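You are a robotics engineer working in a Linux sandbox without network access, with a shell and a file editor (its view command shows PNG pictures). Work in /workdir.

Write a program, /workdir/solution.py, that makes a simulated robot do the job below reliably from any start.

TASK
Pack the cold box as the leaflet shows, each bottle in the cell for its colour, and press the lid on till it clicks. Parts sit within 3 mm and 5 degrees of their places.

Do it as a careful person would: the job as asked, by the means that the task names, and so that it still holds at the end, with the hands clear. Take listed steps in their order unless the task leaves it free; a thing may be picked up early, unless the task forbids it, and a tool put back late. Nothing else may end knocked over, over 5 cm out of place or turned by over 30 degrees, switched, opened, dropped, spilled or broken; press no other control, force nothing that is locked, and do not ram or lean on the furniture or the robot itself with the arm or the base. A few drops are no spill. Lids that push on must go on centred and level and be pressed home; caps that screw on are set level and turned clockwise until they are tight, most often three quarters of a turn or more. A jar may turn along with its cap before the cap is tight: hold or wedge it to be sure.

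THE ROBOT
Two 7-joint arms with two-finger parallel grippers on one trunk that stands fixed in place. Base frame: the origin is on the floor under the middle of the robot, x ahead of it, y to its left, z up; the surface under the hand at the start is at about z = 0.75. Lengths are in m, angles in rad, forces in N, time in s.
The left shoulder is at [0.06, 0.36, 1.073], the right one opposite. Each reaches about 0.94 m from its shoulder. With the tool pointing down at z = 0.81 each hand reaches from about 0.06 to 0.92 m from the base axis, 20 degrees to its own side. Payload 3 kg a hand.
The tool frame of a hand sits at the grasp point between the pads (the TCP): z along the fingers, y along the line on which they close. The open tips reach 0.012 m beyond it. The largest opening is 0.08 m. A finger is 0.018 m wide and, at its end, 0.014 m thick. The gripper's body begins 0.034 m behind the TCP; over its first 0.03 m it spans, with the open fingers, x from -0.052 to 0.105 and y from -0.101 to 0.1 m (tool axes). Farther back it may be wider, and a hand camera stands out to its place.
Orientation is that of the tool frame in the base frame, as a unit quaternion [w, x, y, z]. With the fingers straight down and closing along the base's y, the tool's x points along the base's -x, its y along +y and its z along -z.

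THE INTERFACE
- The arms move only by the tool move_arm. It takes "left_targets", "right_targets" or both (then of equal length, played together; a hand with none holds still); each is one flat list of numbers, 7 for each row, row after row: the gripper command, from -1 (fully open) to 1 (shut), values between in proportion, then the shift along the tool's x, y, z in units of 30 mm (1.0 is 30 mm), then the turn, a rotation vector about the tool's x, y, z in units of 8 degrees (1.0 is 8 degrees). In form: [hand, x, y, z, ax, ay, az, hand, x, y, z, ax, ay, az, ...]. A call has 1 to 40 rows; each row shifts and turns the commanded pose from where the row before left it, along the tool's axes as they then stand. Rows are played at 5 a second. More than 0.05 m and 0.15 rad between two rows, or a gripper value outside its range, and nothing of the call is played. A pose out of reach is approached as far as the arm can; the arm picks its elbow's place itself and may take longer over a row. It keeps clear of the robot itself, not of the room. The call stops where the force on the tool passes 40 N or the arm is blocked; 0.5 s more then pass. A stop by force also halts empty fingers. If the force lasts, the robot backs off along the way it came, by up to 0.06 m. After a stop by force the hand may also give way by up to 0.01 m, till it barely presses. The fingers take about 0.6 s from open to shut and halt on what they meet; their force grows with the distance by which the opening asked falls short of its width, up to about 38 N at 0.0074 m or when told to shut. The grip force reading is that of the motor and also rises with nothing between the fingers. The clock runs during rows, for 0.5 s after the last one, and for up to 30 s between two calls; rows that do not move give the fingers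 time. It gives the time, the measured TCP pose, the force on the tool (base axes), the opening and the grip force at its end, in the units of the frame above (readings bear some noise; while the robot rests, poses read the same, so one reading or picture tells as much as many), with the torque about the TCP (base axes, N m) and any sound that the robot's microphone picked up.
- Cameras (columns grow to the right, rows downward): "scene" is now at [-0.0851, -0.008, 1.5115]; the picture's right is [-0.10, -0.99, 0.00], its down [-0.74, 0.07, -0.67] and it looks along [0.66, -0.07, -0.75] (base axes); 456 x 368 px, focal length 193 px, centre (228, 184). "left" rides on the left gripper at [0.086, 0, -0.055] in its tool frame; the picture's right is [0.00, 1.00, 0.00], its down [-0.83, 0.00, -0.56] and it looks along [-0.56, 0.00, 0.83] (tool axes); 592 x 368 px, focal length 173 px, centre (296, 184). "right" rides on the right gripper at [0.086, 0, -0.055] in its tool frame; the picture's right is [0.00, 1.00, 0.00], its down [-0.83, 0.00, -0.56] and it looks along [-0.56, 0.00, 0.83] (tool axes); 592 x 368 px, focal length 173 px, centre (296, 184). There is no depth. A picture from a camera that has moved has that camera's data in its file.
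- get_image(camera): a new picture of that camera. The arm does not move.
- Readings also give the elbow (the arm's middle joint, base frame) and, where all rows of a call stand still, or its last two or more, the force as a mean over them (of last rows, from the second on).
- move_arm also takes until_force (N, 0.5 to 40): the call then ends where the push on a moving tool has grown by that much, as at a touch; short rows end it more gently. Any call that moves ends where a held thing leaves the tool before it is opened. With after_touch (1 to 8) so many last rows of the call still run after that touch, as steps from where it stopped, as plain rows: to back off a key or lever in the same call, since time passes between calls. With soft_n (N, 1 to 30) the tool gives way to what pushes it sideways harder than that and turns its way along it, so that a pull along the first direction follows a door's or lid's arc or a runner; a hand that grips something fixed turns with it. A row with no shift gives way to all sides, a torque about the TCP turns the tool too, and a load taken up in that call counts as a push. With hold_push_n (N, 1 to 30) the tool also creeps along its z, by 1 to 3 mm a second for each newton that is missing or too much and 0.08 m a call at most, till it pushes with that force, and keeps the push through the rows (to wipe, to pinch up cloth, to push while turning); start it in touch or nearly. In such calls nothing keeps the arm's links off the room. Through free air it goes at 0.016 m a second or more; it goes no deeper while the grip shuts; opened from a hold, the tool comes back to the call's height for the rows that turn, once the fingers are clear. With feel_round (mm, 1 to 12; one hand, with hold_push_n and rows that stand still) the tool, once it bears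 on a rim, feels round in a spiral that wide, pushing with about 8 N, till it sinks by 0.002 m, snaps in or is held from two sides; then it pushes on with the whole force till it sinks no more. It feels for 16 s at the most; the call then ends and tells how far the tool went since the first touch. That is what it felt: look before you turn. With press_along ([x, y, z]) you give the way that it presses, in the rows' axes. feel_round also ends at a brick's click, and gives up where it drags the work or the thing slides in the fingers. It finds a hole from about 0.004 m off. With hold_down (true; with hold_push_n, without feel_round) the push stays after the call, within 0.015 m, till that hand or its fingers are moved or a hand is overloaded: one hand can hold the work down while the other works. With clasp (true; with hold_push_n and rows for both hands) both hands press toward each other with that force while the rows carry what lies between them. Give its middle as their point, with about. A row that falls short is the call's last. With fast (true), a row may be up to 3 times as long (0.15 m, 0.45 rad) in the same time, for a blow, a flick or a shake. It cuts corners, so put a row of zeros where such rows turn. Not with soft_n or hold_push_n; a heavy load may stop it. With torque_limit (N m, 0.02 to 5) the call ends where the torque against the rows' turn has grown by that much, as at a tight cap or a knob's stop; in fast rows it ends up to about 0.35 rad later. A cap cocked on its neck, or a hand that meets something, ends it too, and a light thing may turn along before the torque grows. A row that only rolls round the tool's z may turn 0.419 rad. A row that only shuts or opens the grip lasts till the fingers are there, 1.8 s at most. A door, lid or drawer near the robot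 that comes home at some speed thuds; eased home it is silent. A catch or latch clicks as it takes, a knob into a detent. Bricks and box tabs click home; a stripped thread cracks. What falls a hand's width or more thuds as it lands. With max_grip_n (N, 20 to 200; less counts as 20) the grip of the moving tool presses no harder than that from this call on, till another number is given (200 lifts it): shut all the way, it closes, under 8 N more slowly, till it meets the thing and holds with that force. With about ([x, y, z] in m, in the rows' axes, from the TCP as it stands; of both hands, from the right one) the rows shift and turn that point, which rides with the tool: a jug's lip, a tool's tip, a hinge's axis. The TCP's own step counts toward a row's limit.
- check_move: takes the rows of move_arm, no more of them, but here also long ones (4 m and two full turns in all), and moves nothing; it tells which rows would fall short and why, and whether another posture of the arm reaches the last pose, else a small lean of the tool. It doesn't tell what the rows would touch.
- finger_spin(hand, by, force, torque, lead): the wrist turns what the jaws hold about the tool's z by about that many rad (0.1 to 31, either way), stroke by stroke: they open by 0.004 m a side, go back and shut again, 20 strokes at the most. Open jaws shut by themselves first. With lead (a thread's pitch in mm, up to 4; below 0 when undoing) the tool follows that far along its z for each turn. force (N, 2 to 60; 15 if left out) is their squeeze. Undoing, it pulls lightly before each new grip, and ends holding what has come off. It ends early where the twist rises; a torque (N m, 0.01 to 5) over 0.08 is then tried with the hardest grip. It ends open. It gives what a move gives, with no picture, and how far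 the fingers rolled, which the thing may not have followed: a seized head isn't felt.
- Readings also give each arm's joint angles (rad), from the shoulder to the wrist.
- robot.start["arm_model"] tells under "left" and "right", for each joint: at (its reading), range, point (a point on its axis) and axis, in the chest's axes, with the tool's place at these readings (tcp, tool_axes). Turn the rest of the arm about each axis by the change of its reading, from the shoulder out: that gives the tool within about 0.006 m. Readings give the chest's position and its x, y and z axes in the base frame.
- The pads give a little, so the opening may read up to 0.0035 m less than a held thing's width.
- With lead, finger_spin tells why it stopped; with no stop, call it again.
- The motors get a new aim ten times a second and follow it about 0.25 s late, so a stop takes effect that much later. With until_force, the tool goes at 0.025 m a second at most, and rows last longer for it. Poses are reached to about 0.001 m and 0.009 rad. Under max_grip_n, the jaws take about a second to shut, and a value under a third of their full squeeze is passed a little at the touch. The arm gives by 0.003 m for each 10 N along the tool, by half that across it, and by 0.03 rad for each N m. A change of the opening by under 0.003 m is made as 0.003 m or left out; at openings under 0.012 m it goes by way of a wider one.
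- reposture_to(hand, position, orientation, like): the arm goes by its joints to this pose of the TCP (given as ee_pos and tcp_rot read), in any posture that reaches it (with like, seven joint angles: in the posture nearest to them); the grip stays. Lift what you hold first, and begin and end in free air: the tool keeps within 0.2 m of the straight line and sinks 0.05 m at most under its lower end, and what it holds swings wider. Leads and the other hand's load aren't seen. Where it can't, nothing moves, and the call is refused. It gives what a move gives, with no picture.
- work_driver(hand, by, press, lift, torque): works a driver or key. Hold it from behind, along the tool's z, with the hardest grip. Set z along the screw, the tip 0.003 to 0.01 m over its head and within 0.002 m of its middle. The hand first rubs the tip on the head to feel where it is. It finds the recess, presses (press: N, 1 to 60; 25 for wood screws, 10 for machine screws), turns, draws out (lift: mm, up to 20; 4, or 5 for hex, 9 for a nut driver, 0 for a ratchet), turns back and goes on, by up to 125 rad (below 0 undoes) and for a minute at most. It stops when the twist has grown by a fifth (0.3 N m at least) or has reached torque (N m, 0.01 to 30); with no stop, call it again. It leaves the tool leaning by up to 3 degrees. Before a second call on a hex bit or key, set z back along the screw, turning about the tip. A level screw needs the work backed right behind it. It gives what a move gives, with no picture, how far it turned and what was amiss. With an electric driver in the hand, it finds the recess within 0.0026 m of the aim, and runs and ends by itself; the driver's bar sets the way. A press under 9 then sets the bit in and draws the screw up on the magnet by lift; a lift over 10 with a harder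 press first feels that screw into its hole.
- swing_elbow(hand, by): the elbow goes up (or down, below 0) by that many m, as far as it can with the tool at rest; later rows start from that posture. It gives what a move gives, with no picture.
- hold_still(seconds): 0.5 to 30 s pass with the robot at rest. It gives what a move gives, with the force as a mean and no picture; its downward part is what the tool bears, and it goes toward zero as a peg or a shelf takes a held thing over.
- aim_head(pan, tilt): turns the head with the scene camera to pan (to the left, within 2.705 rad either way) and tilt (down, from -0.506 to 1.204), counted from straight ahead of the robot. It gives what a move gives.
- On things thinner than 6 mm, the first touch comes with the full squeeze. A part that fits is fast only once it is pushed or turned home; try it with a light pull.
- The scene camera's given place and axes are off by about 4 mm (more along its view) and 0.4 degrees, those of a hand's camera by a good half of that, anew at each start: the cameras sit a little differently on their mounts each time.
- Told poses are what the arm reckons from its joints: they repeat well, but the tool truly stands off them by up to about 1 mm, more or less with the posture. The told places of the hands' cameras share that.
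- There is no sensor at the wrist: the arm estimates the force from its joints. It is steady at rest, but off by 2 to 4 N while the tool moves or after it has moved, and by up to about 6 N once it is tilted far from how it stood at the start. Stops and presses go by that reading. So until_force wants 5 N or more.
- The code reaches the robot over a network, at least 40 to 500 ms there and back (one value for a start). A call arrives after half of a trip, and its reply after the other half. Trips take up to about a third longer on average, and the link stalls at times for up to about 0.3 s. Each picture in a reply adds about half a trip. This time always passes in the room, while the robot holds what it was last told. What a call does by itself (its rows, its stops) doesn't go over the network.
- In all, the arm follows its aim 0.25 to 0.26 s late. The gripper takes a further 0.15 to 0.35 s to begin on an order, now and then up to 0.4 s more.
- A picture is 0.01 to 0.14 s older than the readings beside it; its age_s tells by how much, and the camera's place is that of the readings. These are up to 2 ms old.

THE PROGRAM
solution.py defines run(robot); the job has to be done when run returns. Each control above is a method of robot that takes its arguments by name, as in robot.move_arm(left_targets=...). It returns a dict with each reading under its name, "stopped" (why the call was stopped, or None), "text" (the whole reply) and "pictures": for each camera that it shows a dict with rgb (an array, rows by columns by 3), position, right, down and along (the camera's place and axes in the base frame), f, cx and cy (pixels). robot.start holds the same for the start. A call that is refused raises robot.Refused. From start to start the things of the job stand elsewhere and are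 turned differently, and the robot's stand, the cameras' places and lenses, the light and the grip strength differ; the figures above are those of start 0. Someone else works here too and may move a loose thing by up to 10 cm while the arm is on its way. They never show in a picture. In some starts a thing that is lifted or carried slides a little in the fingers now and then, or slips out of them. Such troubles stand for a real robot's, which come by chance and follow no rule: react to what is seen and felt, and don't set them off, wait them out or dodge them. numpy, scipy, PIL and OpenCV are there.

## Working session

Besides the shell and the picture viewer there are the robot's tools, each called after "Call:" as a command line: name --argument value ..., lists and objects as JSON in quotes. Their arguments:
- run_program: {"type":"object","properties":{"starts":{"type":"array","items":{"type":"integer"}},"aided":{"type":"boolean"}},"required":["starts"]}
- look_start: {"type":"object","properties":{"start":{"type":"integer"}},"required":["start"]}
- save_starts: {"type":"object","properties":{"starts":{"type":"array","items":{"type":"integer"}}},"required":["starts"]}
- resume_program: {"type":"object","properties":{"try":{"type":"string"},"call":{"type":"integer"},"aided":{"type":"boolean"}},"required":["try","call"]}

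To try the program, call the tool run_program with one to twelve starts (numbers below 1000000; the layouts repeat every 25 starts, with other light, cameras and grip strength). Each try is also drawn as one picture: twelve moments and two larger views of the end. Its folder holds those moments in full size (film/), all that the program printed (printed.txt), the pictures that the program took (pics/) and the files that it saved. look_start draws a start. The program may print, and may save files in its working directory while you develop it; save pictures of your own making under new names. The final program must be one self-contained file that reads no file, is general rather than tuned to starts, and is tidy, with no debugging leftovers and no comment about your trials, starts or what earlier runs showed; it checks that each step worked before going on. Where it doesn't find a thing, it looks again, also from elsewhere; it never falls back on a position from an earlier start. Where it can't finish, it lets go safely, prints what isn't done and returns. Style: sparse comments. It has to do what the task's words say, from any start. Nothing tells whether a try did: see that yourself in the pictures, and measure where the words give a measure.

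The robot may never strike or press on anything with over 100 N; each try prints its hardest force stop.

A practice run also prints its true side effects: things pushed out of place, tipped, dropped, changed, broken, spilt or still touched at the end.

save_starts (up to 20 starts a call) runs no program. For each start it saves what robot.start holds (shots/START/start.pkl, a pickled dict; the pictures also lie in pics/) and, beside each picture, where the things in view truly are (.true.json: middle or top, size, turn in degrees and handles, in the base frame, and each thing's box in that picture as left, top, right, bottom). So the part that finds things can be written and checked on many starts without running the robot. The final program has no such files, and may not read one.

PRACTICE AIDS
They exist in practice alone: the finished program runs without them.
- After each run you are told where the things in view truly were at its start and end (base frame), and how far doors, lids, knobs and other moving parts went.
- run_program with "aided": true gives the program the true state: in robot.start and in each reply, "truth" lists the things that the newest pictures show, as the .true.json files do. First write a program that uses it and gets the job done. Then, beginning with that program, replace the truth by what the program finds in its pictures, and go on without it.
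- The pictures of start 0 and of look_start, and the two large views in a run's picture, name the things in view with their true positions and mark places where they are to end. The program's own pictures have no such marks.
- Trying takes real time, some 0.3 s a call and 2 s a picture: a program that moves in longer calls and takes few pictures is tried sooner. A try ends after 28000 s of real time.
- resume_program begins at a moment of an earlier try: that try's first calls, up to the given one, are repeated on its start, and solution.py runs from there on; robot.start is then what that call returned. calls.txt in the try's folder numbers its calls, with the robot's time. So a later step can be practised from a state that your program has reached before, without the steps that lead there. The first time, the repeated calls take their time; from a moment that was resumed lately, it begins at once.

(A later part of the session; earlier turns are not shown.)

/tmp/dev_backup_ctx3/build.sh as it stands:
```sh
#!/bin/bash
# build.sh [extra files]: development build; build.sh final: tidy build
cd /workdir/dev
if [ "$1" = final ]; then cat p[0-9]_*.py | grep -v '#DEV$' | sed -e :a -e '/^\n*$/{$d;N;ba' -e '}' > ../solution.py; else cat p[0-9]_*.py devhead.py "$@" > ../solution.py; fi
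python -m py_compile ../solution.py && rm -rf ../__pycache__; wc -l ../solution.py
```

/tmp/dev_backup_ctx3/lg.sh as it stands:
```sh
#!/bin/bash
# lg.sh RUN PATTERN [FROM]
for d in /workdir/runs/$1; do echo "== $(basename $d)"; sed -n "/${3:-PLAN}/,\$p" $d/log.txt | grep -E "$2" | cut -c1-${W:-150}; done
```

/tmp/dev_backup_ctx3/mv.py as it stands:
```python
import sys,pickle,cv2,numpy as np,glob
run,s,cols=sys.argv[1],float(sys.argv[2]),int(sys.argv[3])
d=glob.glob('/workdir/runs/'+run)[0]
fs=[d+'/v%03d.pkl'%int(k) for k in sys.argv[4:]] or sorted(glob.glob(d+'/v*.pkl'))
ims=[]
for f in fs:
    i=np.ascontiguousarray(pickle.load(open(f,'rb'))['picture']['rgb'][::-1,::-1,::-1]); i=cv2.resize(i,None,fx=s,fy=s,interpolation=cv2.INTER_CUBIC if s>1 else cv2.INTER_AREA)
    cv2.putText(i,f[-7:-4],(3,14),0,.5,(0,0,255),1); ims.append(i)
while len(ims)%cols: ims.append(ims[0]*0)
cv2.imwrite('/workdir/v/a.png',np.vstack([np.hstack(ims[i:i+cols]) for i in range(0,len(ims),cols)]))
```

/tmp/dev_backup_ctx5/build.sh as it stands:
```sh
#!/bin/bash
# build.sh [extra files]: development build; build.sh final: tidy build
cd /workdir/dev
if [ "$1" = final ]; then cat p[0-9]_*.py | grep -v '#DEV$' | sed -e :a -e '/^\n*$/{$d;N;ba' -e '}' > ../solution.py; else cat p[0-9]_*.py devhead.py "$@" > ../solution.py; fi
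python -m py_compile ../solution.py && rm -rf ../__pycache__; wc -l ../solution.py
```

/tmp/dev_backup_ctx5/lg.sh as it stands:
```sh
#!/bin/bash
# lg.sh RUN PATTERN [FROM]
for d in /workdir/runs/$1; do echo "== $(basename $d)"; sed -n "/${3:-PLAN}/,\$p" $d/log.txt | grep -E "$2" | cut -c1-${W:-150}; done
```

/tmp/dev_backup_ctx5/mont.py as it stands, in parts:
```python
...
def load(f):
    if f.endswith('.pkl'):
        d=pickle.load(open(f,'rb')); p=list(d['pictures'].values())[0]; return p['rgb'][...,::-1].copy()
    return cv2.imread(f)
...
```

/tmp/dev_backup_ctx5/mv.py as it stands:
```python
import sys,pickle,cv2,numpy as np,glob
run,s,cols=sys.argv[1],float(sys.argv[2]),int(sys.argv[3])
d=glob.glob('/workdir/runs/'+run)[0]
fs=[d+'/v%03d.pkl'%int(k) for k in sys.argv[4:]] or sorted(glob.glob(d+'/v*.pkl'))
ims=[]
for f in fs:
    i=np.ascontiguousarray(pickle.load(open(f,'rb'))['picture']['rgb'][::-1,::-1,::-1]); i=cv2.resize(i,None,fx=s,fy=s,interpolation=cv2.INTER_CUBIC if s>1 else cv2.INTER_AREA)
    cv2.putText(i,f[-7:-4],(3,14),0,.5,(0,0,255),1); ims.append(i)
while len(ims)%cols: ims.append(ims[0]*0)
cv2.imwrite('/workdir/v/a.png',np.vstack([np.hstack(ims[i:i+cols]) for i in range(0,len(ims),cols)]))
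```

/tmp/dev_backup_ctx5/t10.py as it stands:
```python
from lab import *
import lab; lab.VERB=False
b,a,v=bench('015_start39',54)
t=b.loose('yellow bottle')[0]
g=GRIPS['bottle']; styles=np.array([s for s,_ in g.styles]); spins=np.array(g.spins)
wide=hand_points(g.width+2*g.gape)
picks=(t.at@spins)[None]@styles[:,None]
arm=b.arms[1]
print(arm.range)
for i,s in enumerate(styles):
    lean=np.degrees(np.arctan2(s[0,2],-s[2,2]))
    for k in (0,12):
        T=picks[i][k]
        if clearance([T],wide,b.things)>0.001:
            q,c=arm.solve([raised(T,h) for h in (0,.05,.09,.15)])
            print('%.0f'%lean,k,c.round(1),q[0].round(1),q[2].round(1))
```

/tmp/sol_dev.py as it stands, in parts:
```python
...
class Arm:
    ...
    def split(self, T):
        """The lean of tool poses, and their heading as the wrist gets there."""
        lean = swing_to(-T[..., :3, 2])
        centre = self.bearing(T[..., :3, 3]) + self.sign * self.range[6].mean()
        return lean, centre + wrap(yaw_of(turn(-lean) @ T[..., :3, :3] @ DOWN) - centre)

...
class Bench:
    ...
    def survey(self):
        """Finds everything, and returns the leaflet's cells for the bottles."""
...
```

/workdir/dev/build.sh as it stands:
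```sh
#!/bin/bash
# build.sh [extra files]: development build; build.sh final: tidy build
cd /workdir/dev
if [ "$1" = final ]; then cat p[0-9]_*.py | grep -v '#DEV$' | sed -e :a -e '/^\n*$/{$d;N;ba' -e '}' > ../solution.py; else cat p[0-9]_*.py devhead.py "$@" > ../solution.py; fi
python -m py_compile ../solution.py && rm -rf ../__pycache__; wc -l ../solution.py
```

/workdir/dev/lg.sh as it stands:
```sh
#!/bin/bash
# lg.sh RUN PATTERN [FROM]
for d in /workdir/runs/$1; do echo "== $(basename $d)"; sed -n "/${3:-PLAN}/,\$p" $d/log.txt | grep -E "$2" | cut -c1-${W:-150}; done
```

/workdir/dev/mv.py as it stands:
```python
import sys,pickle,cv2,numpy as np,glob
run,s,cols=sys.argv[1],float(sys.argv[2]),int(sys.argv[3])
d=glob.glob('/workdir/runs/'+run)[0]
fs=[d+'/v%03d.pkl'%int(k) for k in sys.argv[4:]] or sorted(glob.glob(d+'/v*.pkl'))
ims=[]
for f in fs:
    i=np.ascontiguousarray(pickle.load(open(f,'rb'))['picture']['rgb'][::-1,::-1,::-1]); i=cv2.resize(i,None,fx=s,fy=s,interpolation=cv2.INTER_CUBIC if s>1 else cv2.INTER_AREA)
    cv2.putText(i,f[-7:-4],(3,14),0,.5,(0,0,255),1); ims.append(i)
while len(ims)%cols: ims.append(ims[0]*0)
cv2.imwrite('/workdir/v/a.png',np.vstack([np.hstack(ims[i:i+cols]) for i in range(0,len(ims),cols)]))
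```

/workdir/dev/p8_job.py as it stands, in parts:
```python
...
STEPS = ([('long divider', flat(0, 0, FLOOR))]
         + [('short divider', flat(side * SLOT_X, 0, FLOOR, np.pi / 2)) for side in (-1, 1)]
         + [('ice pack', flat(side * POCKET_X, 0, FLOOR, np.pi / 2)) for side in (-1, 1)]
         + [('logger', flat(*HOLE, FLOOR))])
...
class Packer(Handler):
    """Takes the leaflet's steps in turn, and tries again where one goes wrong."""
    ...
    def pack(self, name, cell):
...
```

```bash
cd /workdir/dev; W=200 ./lg.sh '037_start85' '.' 'PLAN long' | sed -n '1,50p'; W=200 ./lg.sh '037_start83' 'bottle |PLAN|STAGE|TROUBLE' 'board' | sed -n '1,40p'
```

```text
== 037_start85
 57.7 #28 v12 PLAN long divider right [0.0 0.0 55.0] lean 0 skew 180 drop 0.028 cost 0.417 from [-30.0 -124.0 0.0] tilt 0.0257 to [0.7 0.7 16.2]
 72.1 #33 v14 refit long divider [88.2 85.5] 360 [0.0 -0.3 0.2 -0.9 -1.5 0.7] 149 167 1
 78.4 #36 v14 shut 2.4 22.6 [-0.1 0.3 55.3]
 82.8 #39 v15 gauge 0.812 178 [-0.0 0.2 0.0 -1.8 0.0 -1.6] 92.5 far 92.5 [-0.0 0.2 0.0 -1.8 0.0 -1.6] 2.4
 84.5 #41 v16 gauge 0.816 175 [-0.0 0.2 0.0 1.2 0.0 -6.5] 88.8 far 88.8 [-0.0 0.2 0.0 1.2 0.0 -6.5] 2.4
103.6 #46 v16 down [0.2 -0.7 30.5] [0.7 -2.2 5.7] False
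112.0 #51 v18 hung 0.651 115 -6.62
112.0 #51 v18 check long divider 0.651 442 [1.3 2.7 2.6 23.0 -9.0 -8.7] [0.4 0.3 0.4 1.9 2.6 1.3] 1
112.0 #51 v18 TROUBLE the long divider stands 48 mm too high
112.0 #51 v18 PLAN long divider right [0.0 0.0 52.0] lean 0 skew 0 drop 0.028 cost 0.0833 from [-0.4 -3.7 40.9] tilt 16.6 to [0.3 -0.3 15.9]
118.5 #55 v20 refit long divider [68.5 63.9] 423 [4.0 -1.4 -0.3 -7.1 -2.4 3.8] 101 164 1
124.9 #58 v20 shut 2.4 22.2 [-0.4 0.8 51.8]
129.3 #61 v21 gauge 0.742 180 [0.0 0.3 0.0 -1.5 -0.0 -0.4] 71.1 far 71.1 [0.0 0.3 0.0 -1.5 -0.0 -0.4] 2.4
130.9 #63 v22 gauge 0.762 180 [0.0 0.4 0.0 -2.4 0.0 -0.5] 72.4 far 72.4 [0.0 0.4 0.0 -2.4 0.0 -0.5] 2.4
149.8 #68 v22 down [-0.0 1.0 29.7] [3.3 2.7 6.3] False
158.6 #73 v24 hung 0.844 209 56.5
158.6 #73 v24 check long divider 0.844 443 [-5.1 0.7 0.0 26.2 12.2 3.5] [0.4 0.3 0.5 1.7 2.2 1.1] 1
158.6 #73 v24 TROUBLE the long divider stands 46 mm too high
158.6 #73 v24 PLAN long divider left [0.0 0.0 52.0] lean 0 skew 0 drop 0.028 cost 0.145 from [4.5 -2.1 39.4] tilt 16.7 to [-0.7 -0.7 15.9]
174.4 #78 v26 refit long divider [82.0 74.4] 426 [-4.9 -0.6 0.2 -10.7 2.0 3.8] 165 168 1
181.0 #81 v26 shut 2.4 21.2 [0.1 -0.6 52.2]
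189.9 #84 v27 gauge 0.741 171 [0.0 -1.0 0.0 -7.5 0.0 -7.6] 73.7 far 73.7 [0.0 -1.0 0.0 -7.5 0.0 -7.6] 2.4
191.7 #86 v28 gauge 0.747 171 [0.0 -1.2 0.0 -4.5 0.0 -12.7] 74 far 74 [0.0 -1.2 0.0 -4.5 0.0 -12.7] 2.4
209.1 #90 v28 down [-0.7 0.7 35.4] [-1.7 3.1 2.3] True
217.1 #95 v30 hung 0.67 109 40.7
217.1 #95 v30 check long divider 0.67 385 [-0.9 1.3 -1.8 49.3 -9.5 1.9] [0.5 0.3 0.5 2.0 2.7 1.3] 1
217.1 #95 v30 TROUBLE the long divider stands 43 mm too high
217.1 #95 v30 PLAN long divider left [0.0 0.0 52.0] lean 0 skew 180 drop 0.028 cost 0.15 from [0.4 1.6 36.4] tilt 17 to [0.6 -1.0 16.3]
223.9 #99 v32 refit long divider [54.9 90.0] 417 [6.1 0.6 0.4 7.4 1.5 0.5] 149 220 1
225.7 #101 v33 refit long divider [78.4 92.1] 380 [0.2 -0.2 0.1 -2.0 -0.6 -0.2] 179 180 1
232.2 #104 v33 shut 2.4 22.1 [-0.8 0.1 51.4]
241.0 #107 v34 gauge 0.606 168 [0.0 -0.8 -0.0 -1.7 -0.0 0.0] 48.2 far 48.2 [0.0 -0.8 -0.0 -1.7 -0.0 0.0] 2.4
242.7 #109 v35 gauge 0.67 168 [0.0 -0.7 -0.0 -1.1 -0.0 2.2] 54.6 far 54.6 [0.0 -0.7 -0.0 -1.1 -0.0 2.2] 2.4
249.8 #112 v35 down [0.0 -0.8 42.8] [-0.7 0.9 0.6] True
251.5 #115 v37 gauge 0.652 168 [0.0 -1.0 -0.0 -0.3 -0.0 -3.9] 52.7 far 52.7 [0.0 -1.0 -0.0 -0.3 -0.0 -3.9] 2.4
260.3 #118 v37 down [0.3 0.8 41.0] [-0.8 5.0 0.9] True
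262.7 #121 v39 gauge 0.699 168 [0.0 -1.1 0.0 -8.2 0.0 -8.9] 63.9 far 63.9 [0.0 -1.1 0.0 -8.2 0.0 -8.9] 2.4
270.9 #124 v39 down [1.1 -1.0 41.3] [1.6 -1.3 1.0] True
272.5 #127 v41 gauge 0.604 168 [0.0 -0.8 -0.0 0.6 -0.0 -2.2] 43.9 far 43.9 [0.0 -0.8 -0.0 0.6 -0.0 -2.2] 2.4
284.9 #131 v41 down [-0.4 -0.3 28.2] [0.0 3.9 1.4] False
292.4 #136 v43 check long divider 0.922 267 [0.6 0.6 0.5 3.4 3.4 1.4] [0.3 0.3 0.5 7.5 3.0 1.4] 1
292.4 #136 v43 PLAN short divider left [0.0 0.0 52.0] lean -10 skew 0 drop 0.019 cost 0.396 from [35.0 -180.0 0.0] tilt 0.0257 to [-23.0 -1.2 16.3]
301.0 #140 v45 refit short divider [76.0 87.5] 239 [1.2 0.8 0.6 3.7 0.5 8.3] 94.8 96.4 1
307.7 #143 v45 shut 2.8 22.2 [-0.3 -0.1 52.0]
314.4 #146 v46 gauge 0.82 101 [-0.0 -0.6 -0.0 3.4 0.0 1.0] 39.8 far 39.8 [-0.0 -0.6 -0.0 3.4 0.0 1.0] 2.8
316.1 #148 v47 gauge 0.799 102 [-0.0 -0.5 -0.0 4.3 0.0 2.2] 37.9 far 37.9 [-0.0 -0.5 -0.0 4.3 0.0 2.2] 2.8
345.6 #156 v47 down [-0.9 -0.3 18.3] [0.1 -1.2 0.0] False
353.2 #161 v49 check short divider 0.956 151 [-0.3 -0.9 0.4 -13.3 -3.3 6.2] [0.5 0.4 0.8 7.0 5.9 2.9] 1
353.2 #161 v49 PLAN short divider right [0.0 0.0 52.0] lean 0 skew 180 drop 0.019 cost 0.36 from [-95.0 -180.0 0.0] tilt 0.0257 to [26.4 0.0 16.1]
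== 037_start83
 28.3 #17 v7 bottle pink 0.838 0.851 [364.1 59.8 46.1] 0.215
 28.3 #17 v7 bottle pink 0.776 0.877 [294.3 30.3 46.0] 0.372
 28.3 #17 v7 bottle green 0.758 0.838 [441.6 47.0 36.7] 0.358
 28.3 #17 v7 bottle yellow 0.754 0.855 [468.5 -56.0 12.0] 90.5
 28.3 #17 v7 bottle green 0.745 0.801 [287.4 -58.0 45.9] 0.515
 28.3 #17 v7 bottle yellow 0.532 0.711 [204.2 129.6 34.7] 49.9
 49.4 #28 v12 PLAN long divider left [0.0 0.0 52.0] lean 0 skew 180 drop 0.028 cost 0.436 from [-30.0 -124.0 0.0] tilt 0.0323 to [0.0 0.9 16.0]
 94.8 #50 v18 PLAN short divider left [0.0 0.0 55.0] lean 0 skew 180 drop 0.019 cost 0.334 from [-95.0 -180.0 -0.0] tilt 0.0323 to [-24.9 0.4 15.9]
150.5 #75 v24 PLAN short divider left [0.0 0.0 52.0] lean 0 skew 180 drop 0.019 cost 0.329 from [35.0 -180.0 0.0] tilt 0.0323 to [24.9 0.8 16.1]
207.7 #100 v30 PLAN ice pack left [0.0 0.0 79.5] lean 0 skew 0 drop 0.006 cost 0.703 from [235.0 -147.0 0.0] tilt 0.0323 to [-106.6 0.7 16.0]
252.5 #121 v35 PLAN ice pack left [0.0 0.0 79.5] lean 0 skew 0 drop 0.006 cost 0.472 from [315.0 -147.0 0.0] tilt 0.0323 to [108.2 -0.9 16.7]
297.6 #142 v40 PLAN logger right [3.0 0.0 85.0] lean 0 skew 180 drop 0 cost 0.404 from [145.0 -137.0 -0.0] tilt 0.0323 to [86.9 -26.0 16.0]
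340.4 #160 v44 PLAN pink bottle left [0.0 0.0 86.5] lean 12 skew 90 drop 0 cost 0.119 from [294.4 30.5 -0.0] tilt 0.372 to [-50.0 26.1 16.4]
351.6 #163 v45 refit pink bottle [78.1] 118 [-0.4 0.5 0.1 -4.3 0.6 -0.0] 48.8 50.2 1
375.5 #176 v48 check pink bottle 0.827 98 [-0.2 -0.0 -0.1 -20.3 -20.3 -0.0] [0.8 0.4 1.0 4.2 12.4 10.0] 1
375.5 #176 v48 STAGE yellow bottle left [0.0 0.0 86.5] lean -90 skew 180 drop 0 cost 4.39 from [422.5 -55.3 12.3] tilt 90.5 to [350.0 -55.0 0.0]
394.8 #178 v49 refit yellow bottle [78.3] 118 [0.1 0.8 -2.1 3.4 7.6 -0.0] 51.2 51 0.97
421.8 #189 v50 PLAN yellow bottle left [0.0 0.0 86.5] lean 0 skew 120 drop 0 cost 0.0118 from [350.0 -55.0 0.0] tilt 0.0323 to [0.6 26.8 16.0]
429.7 #191 v51 refit yellow bottle [79.9] 107 [-2.2 -0.8 -0.2 -4.7 1.3 0.0] 48.6 50.5 1
452.1 #204 v54 check yellow bottle 0.701 84 [0.8 -0.1 1.0 7.0 -25.7 0.0] [0.8 0.4 1.5 5.8 14.3 10.0] 1
452.1 #204 v54 PLAN green bottle right [0.0 0.0 86.5] lean 0 skew 165 drop 0 cost 0.0026 from [287.8 -57.9 -0.1] tilt 0.515 to [51.7 26.8 16.0]
463.0 #207 v55 refit green bottle [78.7] 107 [-0.2 0.3 0.1 2.0 -2.9 0.0] 44.8 45 0.996
486.4 #221 v59 check green bottle 0.73 106 [-0.2 1.3 1.0 7.6 48.9 -0.0] [0.8 0.4 1.3 3.5 10.6 10.0] 1
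486.4 #221 v59 TROUBLE no grip on the yellow bottle
516.2 #235 v66 bottle pink 0.81 0.879 [364.4 60.1 46.1] 0.438
516.2 #235 v66 bottle green 0.769 0.863 [441.7 47.1 36.7] 0.843
516.2 #235 v66 bottle yellow 0.55 0.736 [204.3 129.6 35.4] 48
516.2 #235 v66 TROUBLE no grip on the yellow bottle
556.1 #251 v73 bottle pink 0.856 0.86 [364.0 60.1 46.0] 0.162
556.1 #251 v73 bottle green 0.837 0.823 [441.7 47.2 36.4] 0.669
556.1 #251 v73 bottle yellow 0.616 0.727 [203.6 130.1 33.9] 50.1
556.1 #251 v73 TROUBLE no grip on the yellow bottle
585.0 #265 v80 bottle pink 0.857 0.868 [364.1 60.1 46.0] 0.228
585.0 #265 v80 bottle green 0.838 0.84 [441.4 47.1 36.5] 0.366
585.0 #265 v80 bottle yellow 0.602 0.744 [203.5 130.1 34.1] 49.8
585.0 #265 v80 TROUBLE no grip on the yellow bottle
614.1 #279 v87 bottle pink 0.859 0.878 [364.2 60.1 46.2] 0.17
614.1 #279 v87 bottle green 0.836 0.847 [441.7 47.1 36.5] 0.588
614.1 #279 v87 bottle yellow 0.61 0.738 [203.5 130.1 33.7] 50.2
```

```bash
cd /workdir/dev; tail -25 ../runs/037_start89/joints.txt; grep -n -E '^(20[5-9]|21[0-4])' ../runs/037_start89/calls.txt | cut -c1-200; head -20 ../runs/037_start85/log.txt | cut -c1-200; cat t10.py
```

```text
l 105 11 20 [0.8 0.8 0.1 1.2 -0.1 1.4 -3.1] [0.8 0.8 0.0 1.2 0.0 1.4 -3.1]
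l 111 32 20 [0.6 1.0 -0.4 0.9 0.6 0.9 -0.6] [0.4 1.0 0.0 1.0 0.2 0.9 -0.5]
r 125 13 6 [0.2 -0.3 0.1 2.8 0.2 0.5 -0.6] [0.4 -0.3 0.0 2.8 0.1 0.5 -0.5]
r 127 4 0 [0.0 -0.0 0.4 2.6 0.0 0.5 1.2] [0.4 -0.0 0.0 2.6 0.0 0.5 1.2]
r 133 39 0 [0.0 0.5 0.3 1.7 -0.2 0.9 1.2] [0.3 0.5 0.0 1.7 0.0 0.9 1.1]
r 146 69 0 [-0.1 0.4 0.6 2.0 -0.4 0.8 0.2] [0.5 0.4 0.0 2.1 0.0 0.7 -0.0]
r 152 78 0 [-0.1 0.7 0.6 1.6 -0.4 1.0 -0.2] [0.4 0.6 0.0 1.6 -0.0 0.9 -0.4]
r 163 95 12 [-0.8 0.4 0.9 2.3 -0.2 0.6 -1.1] [0.1 0.2 0.0 2.3 0.3 0.6 -1.5]
r 169 35 12 [0.2 1.1 0.5 0.8 -0.6 1.1 0.6] [0.4 1.0 0.0 0.9 -0.1 1.1 0.4]
r 178 95 0 [-0.4 0.6 0.7 1.9 -0.5 0.9 0.2] [0.2 0.5 0.0 1.9 0.0 0.8 -0.1]
r 184 49 0 [0.1 1.0 0.6 0.9 -0.5 1.3 0.3] [0.4 0.9 0.0 1.0 -0.0 1.2 0.1]
r 193 90 0 [-0.4 0.5 0.8 2.1 -0.5 0.8 0.4] [0.3 0.3 0.0 2.1 -0.0 0.7 0.1]
r 199 83 0 [-0.1 0.8 0.7 1.3 -0.5 1.2 0.3] [0.3 0.7 0.0 1.3 0.0 1.1 0.1]
r 208 418 46 [-2.0 1.3 1.4 3.0 1.1 -0.6 0.5] [-0.2 -0.0 0.0 3.0 2.0 0.7 0.3]
r 214 222 29 [-1.4 0.6 1.4 2.3 2.9 -0.6 -2.1] [0.0 -0.3 0.0 2.8 0.9 0.6 0.1]
r 217 220 29 [-1.3 0.6 1.4 2.2 2.8 -0.6 -2.1] [0.0 -0.2 0.0 2.7 0.9 0.6 0.1]
r 220 217 29 [-1.4 0.6 1.4 2.2 2.8 -0.6 -2.1] [0.0 -0.2 0.0 2.7 0.9 0.6 0.1]
r 223 216 29 [-1.3 0.6 1.4 2.2 2.9 -0.6 -2.2] [0.0 -0.2 0.0 2.7 0.9 0.6 0.0]
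r 226 216 29 [-1.3 0.6 1.4 2.2 2.8 -0.6 -2.2] [0.1 -0.2 0.0 2.7 0.9 0.5 -0.0]
r 229 216 29 [-1.4 0.6 1.5 2.2 2.8 -0.6 -2.2] [0.1 -0.3 0.0 2.7 0.9 0.5 -0.0]
r 232 208 29 [-1.3 0.6 1.4 2.2 2.9 -0.6 -2.2] [0.1 -0.2 0.0 2.7 0.9 0.5 -0.0]
r 235 206 29 [-1.2 0.6 1.4 2.1 2.8 -0.6 -2.2] [0.1 -0.2 0.0 2.6 0.9 0.5 -0.0]
r 238 204 30 [-1.2 0.6 1.3 2.1 2.9 -0.6 -2.3] [0.1 -0.2 0.0 2.6 0.9 0.5 -0.1]
r 241 201 29 [-1.2 0.6 1.3 2.1 2.8 -0.6 -2.3] [0.1 -0.2 0.0 2.6 0.9 0.5 -0.1]
r 244 207 31 [-1.2 0.6 1.3 2.1 2.9 -0.6 -2.5] [0.1 -0.1 0.0 2.6 1.0 0.5 -0.3]
205:205 441.7 s move_arm
206:206 443.2 s move_arm
207:207 443.6 s get_image
208:208 461.2 s move_arm
209:209 461.4 s get_image
210:210 462.6 s move_arm
211:211 465.4 s move_arm
212:212 467.1 s move_arm
213:213 468.7 s move_arm
214:214 474.3 s move_arm
  0.0 #0 v-1 board 2.07 0.908
  4.4 #1 v-1 KEY left joints allow a turn about the tool's z of [4.538, -2.967]
  7.0 #2 v-1 KEY right joints allow a turn about the tool's z of [1.396, -4.712]
  7.0 #3 v-1 KEY taken 
 13.0 #7 v2 calib 0.02 0.985 -5.81 [-1.2 1.6 4.1 1.7 -0.8 -1.1]
 13.0 #7 v2 calib 0.0006 0.985 -0.192 [-1.2 4.2 -0.9 1.6 -0.9 -1.0]
 32.0 #17 v7 read [-3.0 3.0] [9.7 9.1 9.4]
 32.0 #17 v7 read [-2.0 2.0] [9.2 9.3 8.9]
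 32.0 #17 v7 bottle pink 0.822 0.882 [359.2 16.8 46.1] 0.562
 32.0 #17 v7 bottle pink 0.78 0.858 [275.1 41.7 46.2] 0.546
 32.0 #17 v7 bottle green 0.754 0.828 [199.9 -36.6 46.2] 0.0393
 32.0 #17 v7 bottle green 0.746 0.798 [480.0 57.7 36.3] 0.485
 32.0 #17 v7 bottle yellow 0.73 0.833 [200.1 41.8 45.7] 0.524
 32.0 #17 v7    steady 0.739 0.852 134 91.2
 32.0 #17 v7 bottle yellow 0.537 0.852 [469.2 -189.0 11.7] 91.2
 50.4 #24 v10 calib 0.02 0.922 -0.235 [1.9 0.1 0.2 1.8 0.0 -0.8]
 50.4 #24 v10 calib 0.0006 0.922 -0.00776 [1.9 0.2 0.0 1.8 -0.0 -0.9]
 57.7 #28 v12 lid 0.949 [-307.7 -6.3 0.3] 14.8
 57.7 #28 v12 PLAN long divider right [0.0 0.0 55.0] lean 0 skew 180 drop 0.028 cost 0.417 from [-30.0 -124.0 0.0] tilt 0.0257 to [0.7 0.7 16.2]
 72.1 #33 v14 refit long divider [88.2 85.5] 360 [0.0 -0.3 0.2 -0.9 -1.5 0.7] 149 167 1
from lab import *
import lab; lab.VERB=False
b,a,v=bench(sys.argv[1],int(sys.argv[2]))
t=[x for x in b.loose('bottle') if tilt_of(x.at)>.3][0]
print(t.name,(inv(b.board.at)@t.at).round(3),(inv(b.board.at)@b.leaflet.at).round(3))
g=GRIPS['bottle']; styles=np.array([s for s,_ in g.styles]); spins=np.array(g.spins)
wide=hand_points(g.width+2*g.gape)
picks=(t.at@spins)[None]@styles[:,None]
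print('bottle gap',{o.name:round(gap(carry(t.at,t.shape.hull),[o])*1e3,1) for o in b.others(t)})
for i,s in enumerate(styles):
    lean=np.degrees(np.arctan2(s[0,2],-s[2,2]))
    for k in (0,12):
        T=picks[i][k]
        if T[2,2]>0.05: continue
        c={o.name:round(clearance([T],wide,[o])*1e3,1) for o in b.things}; c={k:v for k,v in c.items() if v<8}
        print('%.0f'%lean,k,'tilt %.0f'%np.degrees(np.arccos(-T[2,2])),c,[(round(arm.solve([T])[1][0],1),round(arm_clearance(arm,[T,raised(T,HOVER)],b.things),3)) for arm in b.arms])
```

```bash
cd /workdir/dev; python - <<'E'
import glob,re,numpy as np,pickle
np.set_printoptions(suppress=True,linewidth=200)
s=pickle.load(open('/workdir/shots/0/start.pkl','rb')); print(np.array(s['arm_model']['right']['range']).T)
n=0
for f in sorted(glob.glob('/workdir/runs/*/joints.txt')):
    prev={}
    for l in open(f):
        n+=1
        a=re.findall(r'\[(.*?)\]',l); r=np.array(a[0].split(),float); q=np.array(a[1].split(),float); d=float(l.split()[2])
        bad=d>150 or r[5]<0.05 or abs(r-q)[[2,4]].max()>1.3
        if bad and not prev.get(l[0],(0,''))[0]: print(f.split('/')[-2],l.strip(),'  <-',prev.get(l[0],(0,''))[1].split('[')[1] if l[0] in prev else '')
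        prev[l[0]]=(bad,l.strip())
print(n)
E
```

```text
[[-2.86234 -1.72788 -2.86234  0.10472 -2.86234 -0.57596 -3.64774]
 [ 2.86234  1.72788  2.86234  3.03687  2.86234  3.12414  2.07694]]
025_start29 l 190 164 0 [-0.2 -0.8 0.7 2.7 0.5 1.2 0.1] [0.5 -0.6 0.0 2.7 -0.0 1.1 0.5]   <- -0.4 -0.5 0.5 2.6 0.2 1.1 -0.5] 
025_start29 l 197 161 55 [0.3 1.0 0.9 1.7 -1.0 1.9 0.0] [1.0 0.7 0.0 1.8 -0.5 1.6 -0.3]   <- -0.7 0.6 1.1 1.8 -0.4 1.4 0.6] 
025_start29 l 222 167 0 [-0.3 -0.8 0.7 2.7 0.5 1.2 0.0] [0.5 -0.6 0.0 2.7 -0.0 1.1 0.5]   <- -0.4 -0.5 0.5 2.6 0.2 1.1 -0.5] 
025_start29 l 229 170 37 [0.0 0.9 1.0 1.8 -1.0 1.6 -0.1] [0.9 0.6 0.0 1.9 -0.5 1.2 -0.5]   <- -0.7 0.6 1.1 1.8 -0.4 1.4 0.6] 
025_start29 l 287 247 54 [-0.8 1.1 1.2 1.9 -0.3 1.6 -2.1] [0.3 0.5 0.0 1.9 0.4 1.6 -2.8]   <- 0.2 0.9 0.7 1.6 -0.9 1.5 -0.4] 
025_start31 r 169 69 12 [-2.3 -1.2 2.2 0.8 0.9 1.2 0.1] [0.4 1.0 0.0 0.9 -0.1 1.1 0.4]   <- -0.9 0.4 0.9 2.3 -0.3 0.6 -1.1] 
025_start32 r 269 246 3 [1.2 -1.0 -0.9 2.7 -0.7 1.3 0.8] [0.2 -0.6 0.0 2.8 0.0 1.0 0.1]   <- 1.4 -0.5 -0.8 2.5 -0.4 1.1 1.6] 
025_start35 r 196 120 0 [-1.9 -0.6 2.3 1.9 0.6 0.9 -0.4] [0.5 0.4 0.0 1.9 -0.0 0.8 -0.0]   <- -0.0 0.9 0.9 1.5 -0.8 1.1 -0.5] 
025_start38 r 304 151 6 [-1.6 0.5 1.6 2.5 -0.6 0.7 -1.2] [-0.0 -0.0 0.0 2.5 0.2 0.6 -1.7]   <- 0.1 0.9 0.5 1.3 -0.5 1.1 1.5] 
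025_start39 r 208 406 67 [-2.3 1.3 1.2 3.0 1.0 -0.1 0.3] [-0.5 0.2 0.0 3.0 1.8 1.2 -6.3]   <- -0.1 0.8 0.7 1.3 -0.5 1.2 0.3] 
033_start29 l 193 163 0 [-0.2 -0.8 0.7 2.7 0.5 1.2 0.1] [0.5 -0.6 0.0 2.7 0.0 1.1 0.5]   <- -0.4 -0.5 0.5 2.6 0.2 1.1 -0.5] 
033_start29 l 206 364 36 [-2.0 1.2 1.5 2.5 -0.9 0.7 -0.8] [-0.3 -0.0 0.0 2.5 1.0 0.8 -2.1]   <- 0.4 1.1 0.8 1.3 -1.1 2.0 -0.4] 
033_start29 l 223 171 63 [-0.7 0.8 1.0 2.0 0.2 1.3 -2.2] [0.1 0.5 0.0 1.9 0.8 1.5 -2.6]   <- 0.3 0.7 0.6 1.8 -0.5 1.4 -0.5] 
033_start35 r 197 122 0 [-1.9 -0.6 2.3 1.9 0.6 0.9 -0.4] [0.5 0.5 0.0 1.9 0.0 0.8 -0.0]   <- -0.0 0.9 0.9 1.5 -0.8 1.1 -0.5] 
033_start35 r 219 204 36 [-1.5 -1.2 1.9 1.4 0.9 0.7 0.5] [0.8 0.7 0.0 1.4 -0.8 0.7 1.4]   <- -1.1 0.4 0.7 2.5 0.8 0.9 0.5] 
033_start38 r 232 178 73 [-1.4 0.7 1.0 2.3 0.9 0.8 -2.5] [-0.3 0.4 0.0 2.3 1.4 1.3 -2.7]   <- -0.5 0.4 0.3 2.2 -0.5 0.5 1.0] 
033_start39 r 209 431 55 [-2.2 1.4 1.3 3.0 1.1 -0.4 0.3] [-0.4 0.0 0.0 3.0 1.9 0.9 -6.1]   <- -0.1 0.8 0.6 1.3 -0.5 1.2 0.3] 
036_start50 r 371 234 3 [1.4 -0.9 -1.0 2.7 -0.7 1.2 0.9] [0.4 -0.5 0.0 2.7 0.0 1.0 0.3]   <- 1.6 -0.4 -0.9 2.3 -0.4 1.1 1.7] 
036_start51 l 415 193 0 [-0.5 -0.7 1.0 2.5 0.6 1.2 0.0] [0.5 -0.4 0.0 2.5 -0.0 1.0 0.5]   <- -0.7 -0.4 0.9 2.4 0.3 1.1 -0.5] 
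036_start52 l 133 193 20 [-0.1 1.2 1.3 1.5 -1.0 1.6 -2.7] [0.7 0.7 0.0 1.5 -0.0 1.3 -3.2]   <- 0.1 0.5 0.7 2.0 -0.5 0.9 1.9] 
036_start52 l 245 93 24 [-1.9 -1.1 2.4 1.2 0.6 0.7 0.3] [0.8 0.9 0.0 1.2 -0.3 0.7 0.7]   <- 0.2 1.1 0.7 0.9 -0.6 1.3 -0.0] 
036_start52 r 555 193 3 [1.5 -0.7 -1.1 2.5 -0.6 1.1 0.8] [0.3 -0.3 0.0 2.5 0.0 1.0 0.3]   <- 1.8 -0.1 -1.2 2.2 -0.2 1.0 1.5] 
036_start54 l 138 179 0 [-0.3 -0.8 0.7 2.7 0.5 1.2 0.0] [0.5 -0.6 0.0 2.7 -0.0 1.1 0.5]   <- -0.4 -0.5 0.6 2.6 0.3 1.1 -0.5] 
036_start54 l 204 171 0 [-0.3 -0.8 0.7 2.7 0.5 1.2 0.0] [0.5 -0.6 0.0 2.7 -0.0 1.1 0.5]   <- -0.4 -0.5 0.6 2.6 0.2 1.1 -0.5] 
036_start54 l 209 109 17 [-2.0 -0.5 2.1 1.8 0.5 1.4 -0.1] [0.3 0.3 0.0 1.8 0.1 1.3 0.2]   <- -0.7 -0.5 1.2 2.3 0.6 1.1 1.0] 
036_start54 l 330 163 6 [-0.7 -0.7 0.9 2.6 0.5 1.1 -0.7] [0.2 -0.4 0.0 2.6 -0.0 1.0 -0.3]   <- -1.5 -0.2 0.7 2.5 0.2 1.0 -0.0] 
036_start54 l 361 174 6 [-0.8 -0.7 0.9 2.6 0.5 1.2 -0.7] [0.2 -0.4 0.0 2.6 -0.0 1.0 -0.3]   <- -1.6 -0.2 0.8 2.5 0.2 1.0 -0.0] 
036_start54 l 393 175 6 [-0.8 -0.7 0.9 2.6 0.5 1.2 -0.7] [0.2 -0.4 0.0 2.6 -0.0 1.0 -0.3]   <- -1.6 -0.2 0.8 2.5 0.2 1.0 -0.1] 
036_start54 l 424 171 6 [-0.8 -0.7 0.9 2.6 0.5 1.2 -0.7] [0.2 -0.4 0.0 2.6 -0.0 1.0 -0.3]   <- -1.6 -0.2 0.8 2.5 0.2 1.0 -0.0] 
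036_start55 l 310 195 63 [-0.5 1.0 1.0 2.0 0.3 1.0 -2.1] [0.4 0.6 0.0 1.9 1.0 1.4 -2.5]   <- 0.5 1.0 0.3 1.2 -0.3 0.6 0.1] 
036_start55 l 445 384 67 [-1.2 1.5 1.2 2.5 0.1 -0.5 1.2] [0.1 0.4 0.0 2.3 2.3 0.9 0.0]   <- 0.4 0.8 0.6 1.2 -0.4 1.4 0.2] 
036_start56 r 362 209 90 [-1.0 1.0 1.0 2.2 1.0 0.9 0.5] [-0.0 0.6 0.0 2.2 1.6 1.6 0.4]   <- -0.4 0.5 0.6 2.2 -0.5 0.6 -0.2] 
036_start57 r 330 156 3 [0.9 -0.8 -0.7 2.7 -0.5 1.1 0.6] [0.2 -0.6 0.0 2.8 0.0 1.0 0.1]   <- 1.0 -0.4 -0.4 2.5 -0.2 1.0 1.4] 
036_start60 r 119 183 8 [-1.0 -0.6 1.5 2.2 0.9 1.1 0.9] [0.6 0.0 0.0 2.3 0.2 0.9 1.4]   <- 0.2 1.0 0.8 1.2 -0.7 1.1 -0.6] 
036_start60 r 353 219 36 [-1.4 -1.3 1.8 1.4 1.0 0.8 0.5] [0.8 0.7 0.0 1.4 -0.8 0.7 1.4]   <- -1.2 0.5 0.9 2.5 0.7 0.9 0.6] 
037_start79 l 240 147 36 [0.7 -0.5 -1.4 2.6 0.3 0.5 -1.7] [-0.6 -0.1 0.0 2.6 1.0 0.8 -2.1]   <- 0.6 0.8 0.4 1.6 -0.7 1.7 -0.3] 
037_start83 r 318 204 3 [1.3 -0.8 -0.9 2.7 -0.6 1.2 0.9] [0.4 -0.5 0.0 2.7 0.0 1.0 0.3]   <- 1.5 -0.3 -0.8 2.4 -0.3 1.0 1.6] 
037_start85 r 297 251 55 [-1.6 0.9 1.1 2.6 0.1 0.7 1.0] [-0.3 0.3 0.0 2.5 1.0 1.1 0.4]   <- 0.2 1.0 0.9 1.1 -0.7 1.3 0.1] 
037_start88 r 231 293 72 [-1.6 1.1 1.2 2.4 0.4 0.6 -2.1] [-0.3 0.4 0.0 2.3 1.4 1.3 -2.7]   <- -0.5 0.4 0.3 2.2 -0.5 0.5 1.1] 
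037_start89 r 208 418 46 [-2.0 1.3 1.4 3.0 1.1 -0.6 0.5] [-0.2 -0.0 0.0 3.0 2.0 0.7 0.3]   <- -0.1 0.8 0.7 1.3 -0.5 1.2 0.3] 
3387
```

```bash
cd /workdir/dev; python t10.py 037_start83 66 2>&1 | cut -c1-200 | head -60; python mv.py 037_start85 1 2 14 16 17 18
```

```text
yellow bottle [[ 0.001 -1.     0.     0.204]
 [ 0.644  0.001  0.765  0.094]
 [-0.765 -0.     0.644  0.005]
 [ 0.     0.     0.     1.   ]] [[ 1.     0.002  0.002  0.349]
 [-0.002  0.999 -0.052  0.232]
 [-0.002  0.052  0.999 -0.002]
 [ 0.     0.     0.     1.   ]]
bottle gap {'box': np.float64(50.0), 'board': np.float64(-0.2), 'backdrop': np.float64(50.0), 'long divider': np.float64(50.0), 'short divider': np.float64(50.0), 'ice pack': np.float64(50.0), 'logger
0 0 tilt 50 {'backdrop': np.float64(-29.8), 'leaflet': np.float64(-30.3)} [(np.float64(inf), -1), (np.float64(0.1), np.float64(-0.059))]
0 12 tilt 50 {'backdrop': np.float64(-29.8), 'leaflet': np.float64(-49.1)} [(np.float64(inf), -1), (np.float64(0.3), np.float64(-0.059))]
12 0 tilt 38 {'backdrop': np.float64(-29.8), 'leaflet': np.float64(-24.1)} [(np.float64(inf), -1), (np.float64(0.0), np.float64(-0.058))]
12 12 tilt 62 {'board': np.float64(-5.9), 'backdrop': np.float64(-29.8), 'leaflet': np.float64(-42.7)} [(np.float64(inf), -1), (np.float64(inf), -1)]
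-12 0 tilt 62 {'backdrop': np.float64(-29.8), 'leaflet': np.float64(-37.8)} [(np.float64(inf), -1), (np.float64(inf), -1)]
-12 12 tilt 38 {'backdrop': np.float64(-29.8), 'leaflet': np.float64(-49.7)} [(np.float64(inf), -1), (np.float64(0.2), np.float64(-0.059))]
24 0 tilt 26 {'backdrop': np.float64(-29.8), 'leaflet': np.float64(-12.4)} [(np.float64(inf), -1), (np.float64(0.0), np.float64(-0.021))]
24 12 tilt 74 {'board': np.float64(-21.1), 'backdrop': np.float64(-29.8), 'leaflet': np.float64(-39.9)} [(np.float64(inf), -1), (np.float64(inf), -1)]
-24 0 tilt 74 {'backdrop': np.float64(-29.8), 'leaflet': np.float64(-39.9)} [(np.float64(inf), -1), (np.float64(inf), -1)]
-24 12 tilt 26 {'backdrop': np.float64(-29.8), 'leaflet': np.float64(-47.0)} [(np.float64(inf), -1), (np.float64(0.2), np.float64(-0.021))]
36 0 tilt 14 {'backdrop': np.float64(-29.8), 'leaflet': np.float64(-8.8)} [(np.float64(inf), -1), (np.float64(0.0), np.float64(0.007))]
36 12 tilt 86 {'board': np.float64(-32.4), 'backdrop': np.float64(-29.8), 'leaflet': np.float64(-43.7)} [(np.float64(inf), -1), (np.float64(inf), -1)]
36 0 tilt 14 {'backdrop': np.float64(-29.8), 'leaflet': np.float64(-10.0)} [(np.float64(inf), -1), (np.float64(0.0), np.float64(0.008))]
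36 12 tilt 86 {'board': np.float64(-32.1), 'backdrop': np.float64(-29.8), 'leaflet': np.float64(-40.2)} [(np.float64(inf), -1), (np.float64(inf), -1)]
36 0 tilt 14 {'backdrop': np.float64(-29.8), 'leaflet': np.float64(-9.2)} [(np.float64(inf), -1), (np.float64(0.0), np.float64(0.009))]
36 12 tilt 86 {'board': np.float64(-31.9), 'backdrop': np.float64(-29.8), 'leaflet': np.float64(-41.2)} [(np.float64(inf), -1), (np.float64(inf), -1)]
-36 0 tilt 86 {'backdrop': np.float64(-29.8), 'leaflet': np.float64(-43.7)} [(np.float64(inf), -1), (np.float64(inf), -1)]
-36 12 tilt 14 {'backdrop': np.float64(-29.8), 'leaflet': np.float64(-42.1)} [(np.float64(inf), -1), (np.float64(0.2), np.float64(0.007))]
-36 0 tilt 86 {'backdrop': np.float64(-29.8), 'leaflet': np.float64(-40.2)} [(np.float64(inf), -1), (np.float64(inf), -1)]
-36 12 tilt 14 {'backdrop': np.float64(-29.8), 'leaflet': np.float64(-43.2)} [(np.float64(inf), -1), (np.float64(0.2), np.float64(0.008))]
-36 0 tilt 86 {'backdrop': np.float64(-29.8), 'leaflet': np.float64(-41.2)} [(np.float64(inf), -1), (np.float64(inf), -1)]
-36 12 tilt 14 {'backdrop': np.float64(-29.8), 'leaflet': np.float64(-43.6)} [(np.float64(inf), -1), (np.float64(0.2), np.float64(0.009))]
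45 0 tilt 5 {'backdrop': np.float64(-29.8), 'leaflet': np.float64(-7.6)} [(np.float64(inf), -1), (np.float64(0.0), np.float64(0.024))]
45 0 tilt 5 {'backdrop': np.float64(-29.8), 'leaflet': np.float64(-9.2)} [(np.float64(inf), -1), (np.float64(0.0), np.float64(0.024))]
45 0 tilt 5 {'backdrop': np.float64(-29.8), 'leaflet': np.float64(-9.4)} [(np.float64(inf), -1), (np.float64(0.0), np.float64(0.024))]
-45 12 tilt 5 {'backdrop': np.float64(-29.8), 'leaflet': np.float64(-33.0)} [(np.float64(inf), -1), (np.float64(0.2), np.float64(0.024))]
-45 12 tilt 5 {'backdrop': np.float64(-29.8), 'leaflet': np.float64(-29.1)} [(np.float64(inf), -1), (np.float64(0.2), np.float64(0.024))]
-45 12 tilt 5 {'backdrop': np.float64(-29.8), 'leaflet': np.float64(-26.1)} [(np.float64(inf), -1), (np.float64(0.2), np.float64(0.024))]
54 0 tilt 4 {'backdrop': np.float64(-29.8), 'leaflet': np.float64(-2.9)} [(np.float64(inf), -1), (np.float64(0.0), np.float64(0.024))]
54 0 tilt 4 {'backdrop': np.float64(-29.8), 'leaflet': np.float64(-0.5)} [(np.float64(inf), -1), (np.float64(0.0), np.float64(0.024))]
54 0 tilt 4 {'backdrop': np.float64(-29.8), 'leaflet': np.float64(1.3)} [(np.float64(inf), -1), (np.float64(0.0), np.float64(0.024))]
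-54 12 tilt 4 {'backdrop': np.float64(-29.8), 'leaflet': np.float64(-16.5)} [(np.float64(inf), -1), (np.float64(0.1), np.float64(0.024))]
-54 12 tilt 4 {'backdrop': np.float64(-29.8), 'leaflet': np.float64(-12.5)} [(np.float64(inf), -1), (np.float64(0.1), np.float64(0.024))]
-54 12 tilt 4 {'backdrop': np.float64(-29.8), 'leaflet': np.float64(-9.7)} [(np.float64(inf), -1), (np.float64(0.1), np.float64(0.024))]
63 0 tilt 13 {'backdrop': np.float64(-29.8), 'leaflet': np.float64(0.1)} [(np.float64(inf), -1), (np.float64(0.1), np.float64(0.024))]
63 0 tilt 13 {'backdrop': np.float64(-29.8), 'leaflet': np.float64(2.9)} [(np.float64(inf), -1), (np.float64(0.1), np.float64(0.024))]
63 0 tilt 13 {'backdrop': np.float64(-29.8), 'leaflet': np.float64(5.1)} [(np.float64(inf), -1), (np.float64(0.1), np.float64(0.024))]
-63 12 tilt 13 {'backdrop': np.float64(-29.8), 'leaflet': np.float64(-7.5)} [(np.float64(inf), -1), (np.float64(0.1), np.float64(0.024))]
-63 12 tilt 13 {'backdrop': np.float64(-29.8), 'leaflet': np.float64(-7.7)} [(np.float64(inf), -1), (np.float64(0.1), np.float64(0.024))]
-63 12 tilt 13 {'backdrop': np.float64(-29.8), 'leaflet': np.float64(-9.8)} [(np.float64(inf), -1), (np.float64(0.1), np.float64(0.024))]
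72 0 tilt 22 {'backdrop': np.float64(-21.5), 'leaflet': np.float64(-0.1)} [(np.float64(0.8), np.float64(0.024)), (np.float64(0.2), np.float64(0.024))]
72 0 tilt 22 {'backdrop': np.float64(-20.0), 'leaflet': np.float64(3.2)} [(np.float64(0.6), np.float64(0.024)), (np.float64(0.2), np.float64(0.024))]
72 0 tilt 22 {'backdrop': np.float64(-18.9), 'leaflet': np.float64(5.6)} [(np.float64(0.5), np.float64(0.024)), (np.float64(0.2), np.float64(0.024))]
-72 12 tilt 22 {'backdrop': np.float64(-21.5), 'leaflet': np.float64(-9.9)} [(np.float64(1.1), np.float64(0.024)), (np.float64(0.1), np.float64(0.024))]
-72 12 tilt 22 {'backdrop': np.float64(-20.0), 'leaflet': np.float64(-6.9)} [(np.float64(0.9), np.float64(0.024)), (np.float64(0.1), np.float64(0.024))]
-72 12 tilt 22 {'backdrop': np.float64(-18.9), 'leaflet': np.float64(-8.3)} [(np.float64(0.8), np.float64(0.024)), (np.float64(0.1), np.float64(0.024))]
81 0 tilt 31 {'backdrop': np.float64(-13.8), 'leaflet': np.float64(0.2)} [(np.float64(0.1), np.float64(0.024)), (np.float64(0.6), np.float64(0.024))]
81 0 tilt 31 {'backdrop': np.float64(-11.8), 'leaflet': np.float64(3.7)} [(np.float64(0.1), np.float64(0.024)), (np.float64(0.5), np.float64(0.024))]
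81 0 tilt 31 {'backdrop': np.float64(-10.2), 'leaflet': np.float64(6.4)} [(np.float64(0.1), np.float64(0.024)), (np.float64(0.5), np.float64(0.024))]
-81 12 tilt 31 {'backdrop': np.float64(-13.8), 'leaflet': np.float64(-0.4)} [(np.float64(0.5), np.float64(0.024)), (np.float64(0.2), np.float64(0.024))]
-81 12 tilt 31 {'backdrop': np.float64(-11.8), 'leaflet': np.float64(3.2)} [(np.float64(0.5), np.float64(0.024)), (np.float64(0.2), np.float64(0.024))]
-81 12 tilt 31 {'backdrop': np.float64(-10.2), 'leaflet': np.float64(5.9)} [(np.float64(0.4), np.float64(0.024)), (np.float64(0.2), np.float64(0.024))]
```

View /workdir/v/a.png

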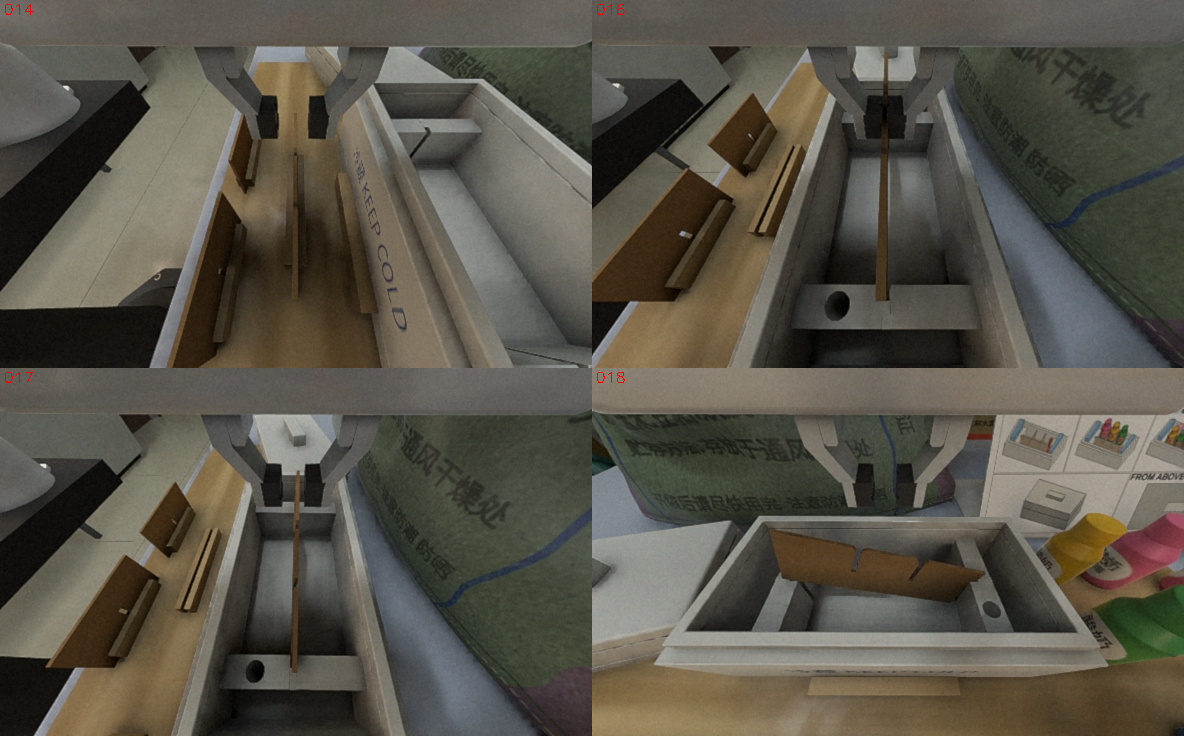

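```bash
cd /workdir/dev; cat > e13.py <<'E'

def work(self):
    self.survey()
    self.pack(*STEPS[0])
    raise SystemError
Packer.work = work
E
./build.sh e13.py; grep -h -A1 'gauge' ../runs/033_start2[57]/log.txt | grep true | head -8 | cut -c1-200; python - <<'E'
import pickle,glob
p=pickle.load(open('/workdir/runs/033_start25/v016.pkl','rb'))
T=p['truth']; T=T['things'] if isinstance(T,dict) else T
for t in T:
    if 'long' in t['name'] or t['name']=='cold box': print(t)
E
```

```text
2230 ../solution.py
 64.2 #40 v16    true [0.7 0.7 49.0] tilt 0 span 0 boxerr [-0.5 -0.5 0.0 2.7 -1.2 1.3]
107.6 #62 v22    true [-0.7 0.0 73.0] tilt 0 span 0 boxerr [-0.3 -0.6 0.1 -0.4 0.0 -0.8]
160.5 #87 v28    true [-0.0 0.7 73.0] tilt 0 span 1 boxerr [-0.6 0.3 -0.0 0.4 1.5 0.2]
211.6 #112 v34    true [-0.0 0.5 72.0] tilt 0 span 0 boxerr [-0.2 0.2 -0.0 -0.1 -1.5 -0.4]
253.5 #133 v39    true [0.7 0.2 71.0] tilt 0 span 1 boxerr [-1.3 0.0 0.0 1.0 4.1 2.4]
300.0 #153 v43    true [-0.3 0.1 49.0] tilt 0 span 0 boxerr [-1.1 -0.3 -0.1 0.1 0.5 1.1]
338.4 #171 v47    true [-0.8 1.2 71.0] tilt 1 span 1 boxerr [-0.5 -1.0 0.1 -3.7 -3.1 -0.5]
423.5 #201 v53    true [-0.4 0.4 71.0] tilt 1 span 1 boxerr [-0.7 -0.2 -0.0 2.7 1.3 0.8]
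{'name': 'long divider', 'centre': [0.739, 0.04, 0.852], 'size': [0.166, 0.003, 0.056], 'yaw': -135.0, 'tilt': 0, 'foot_top_z': [0.824, 0.88]}
{'name': 'cold box', 'centre': [0.739, 0.039, 0.801], 'size': [0.268, 0.133, 0.084], 'yaw': -135.0, 'tilt': 0, 'foot_top_z': [0.759, 0.843]}
```

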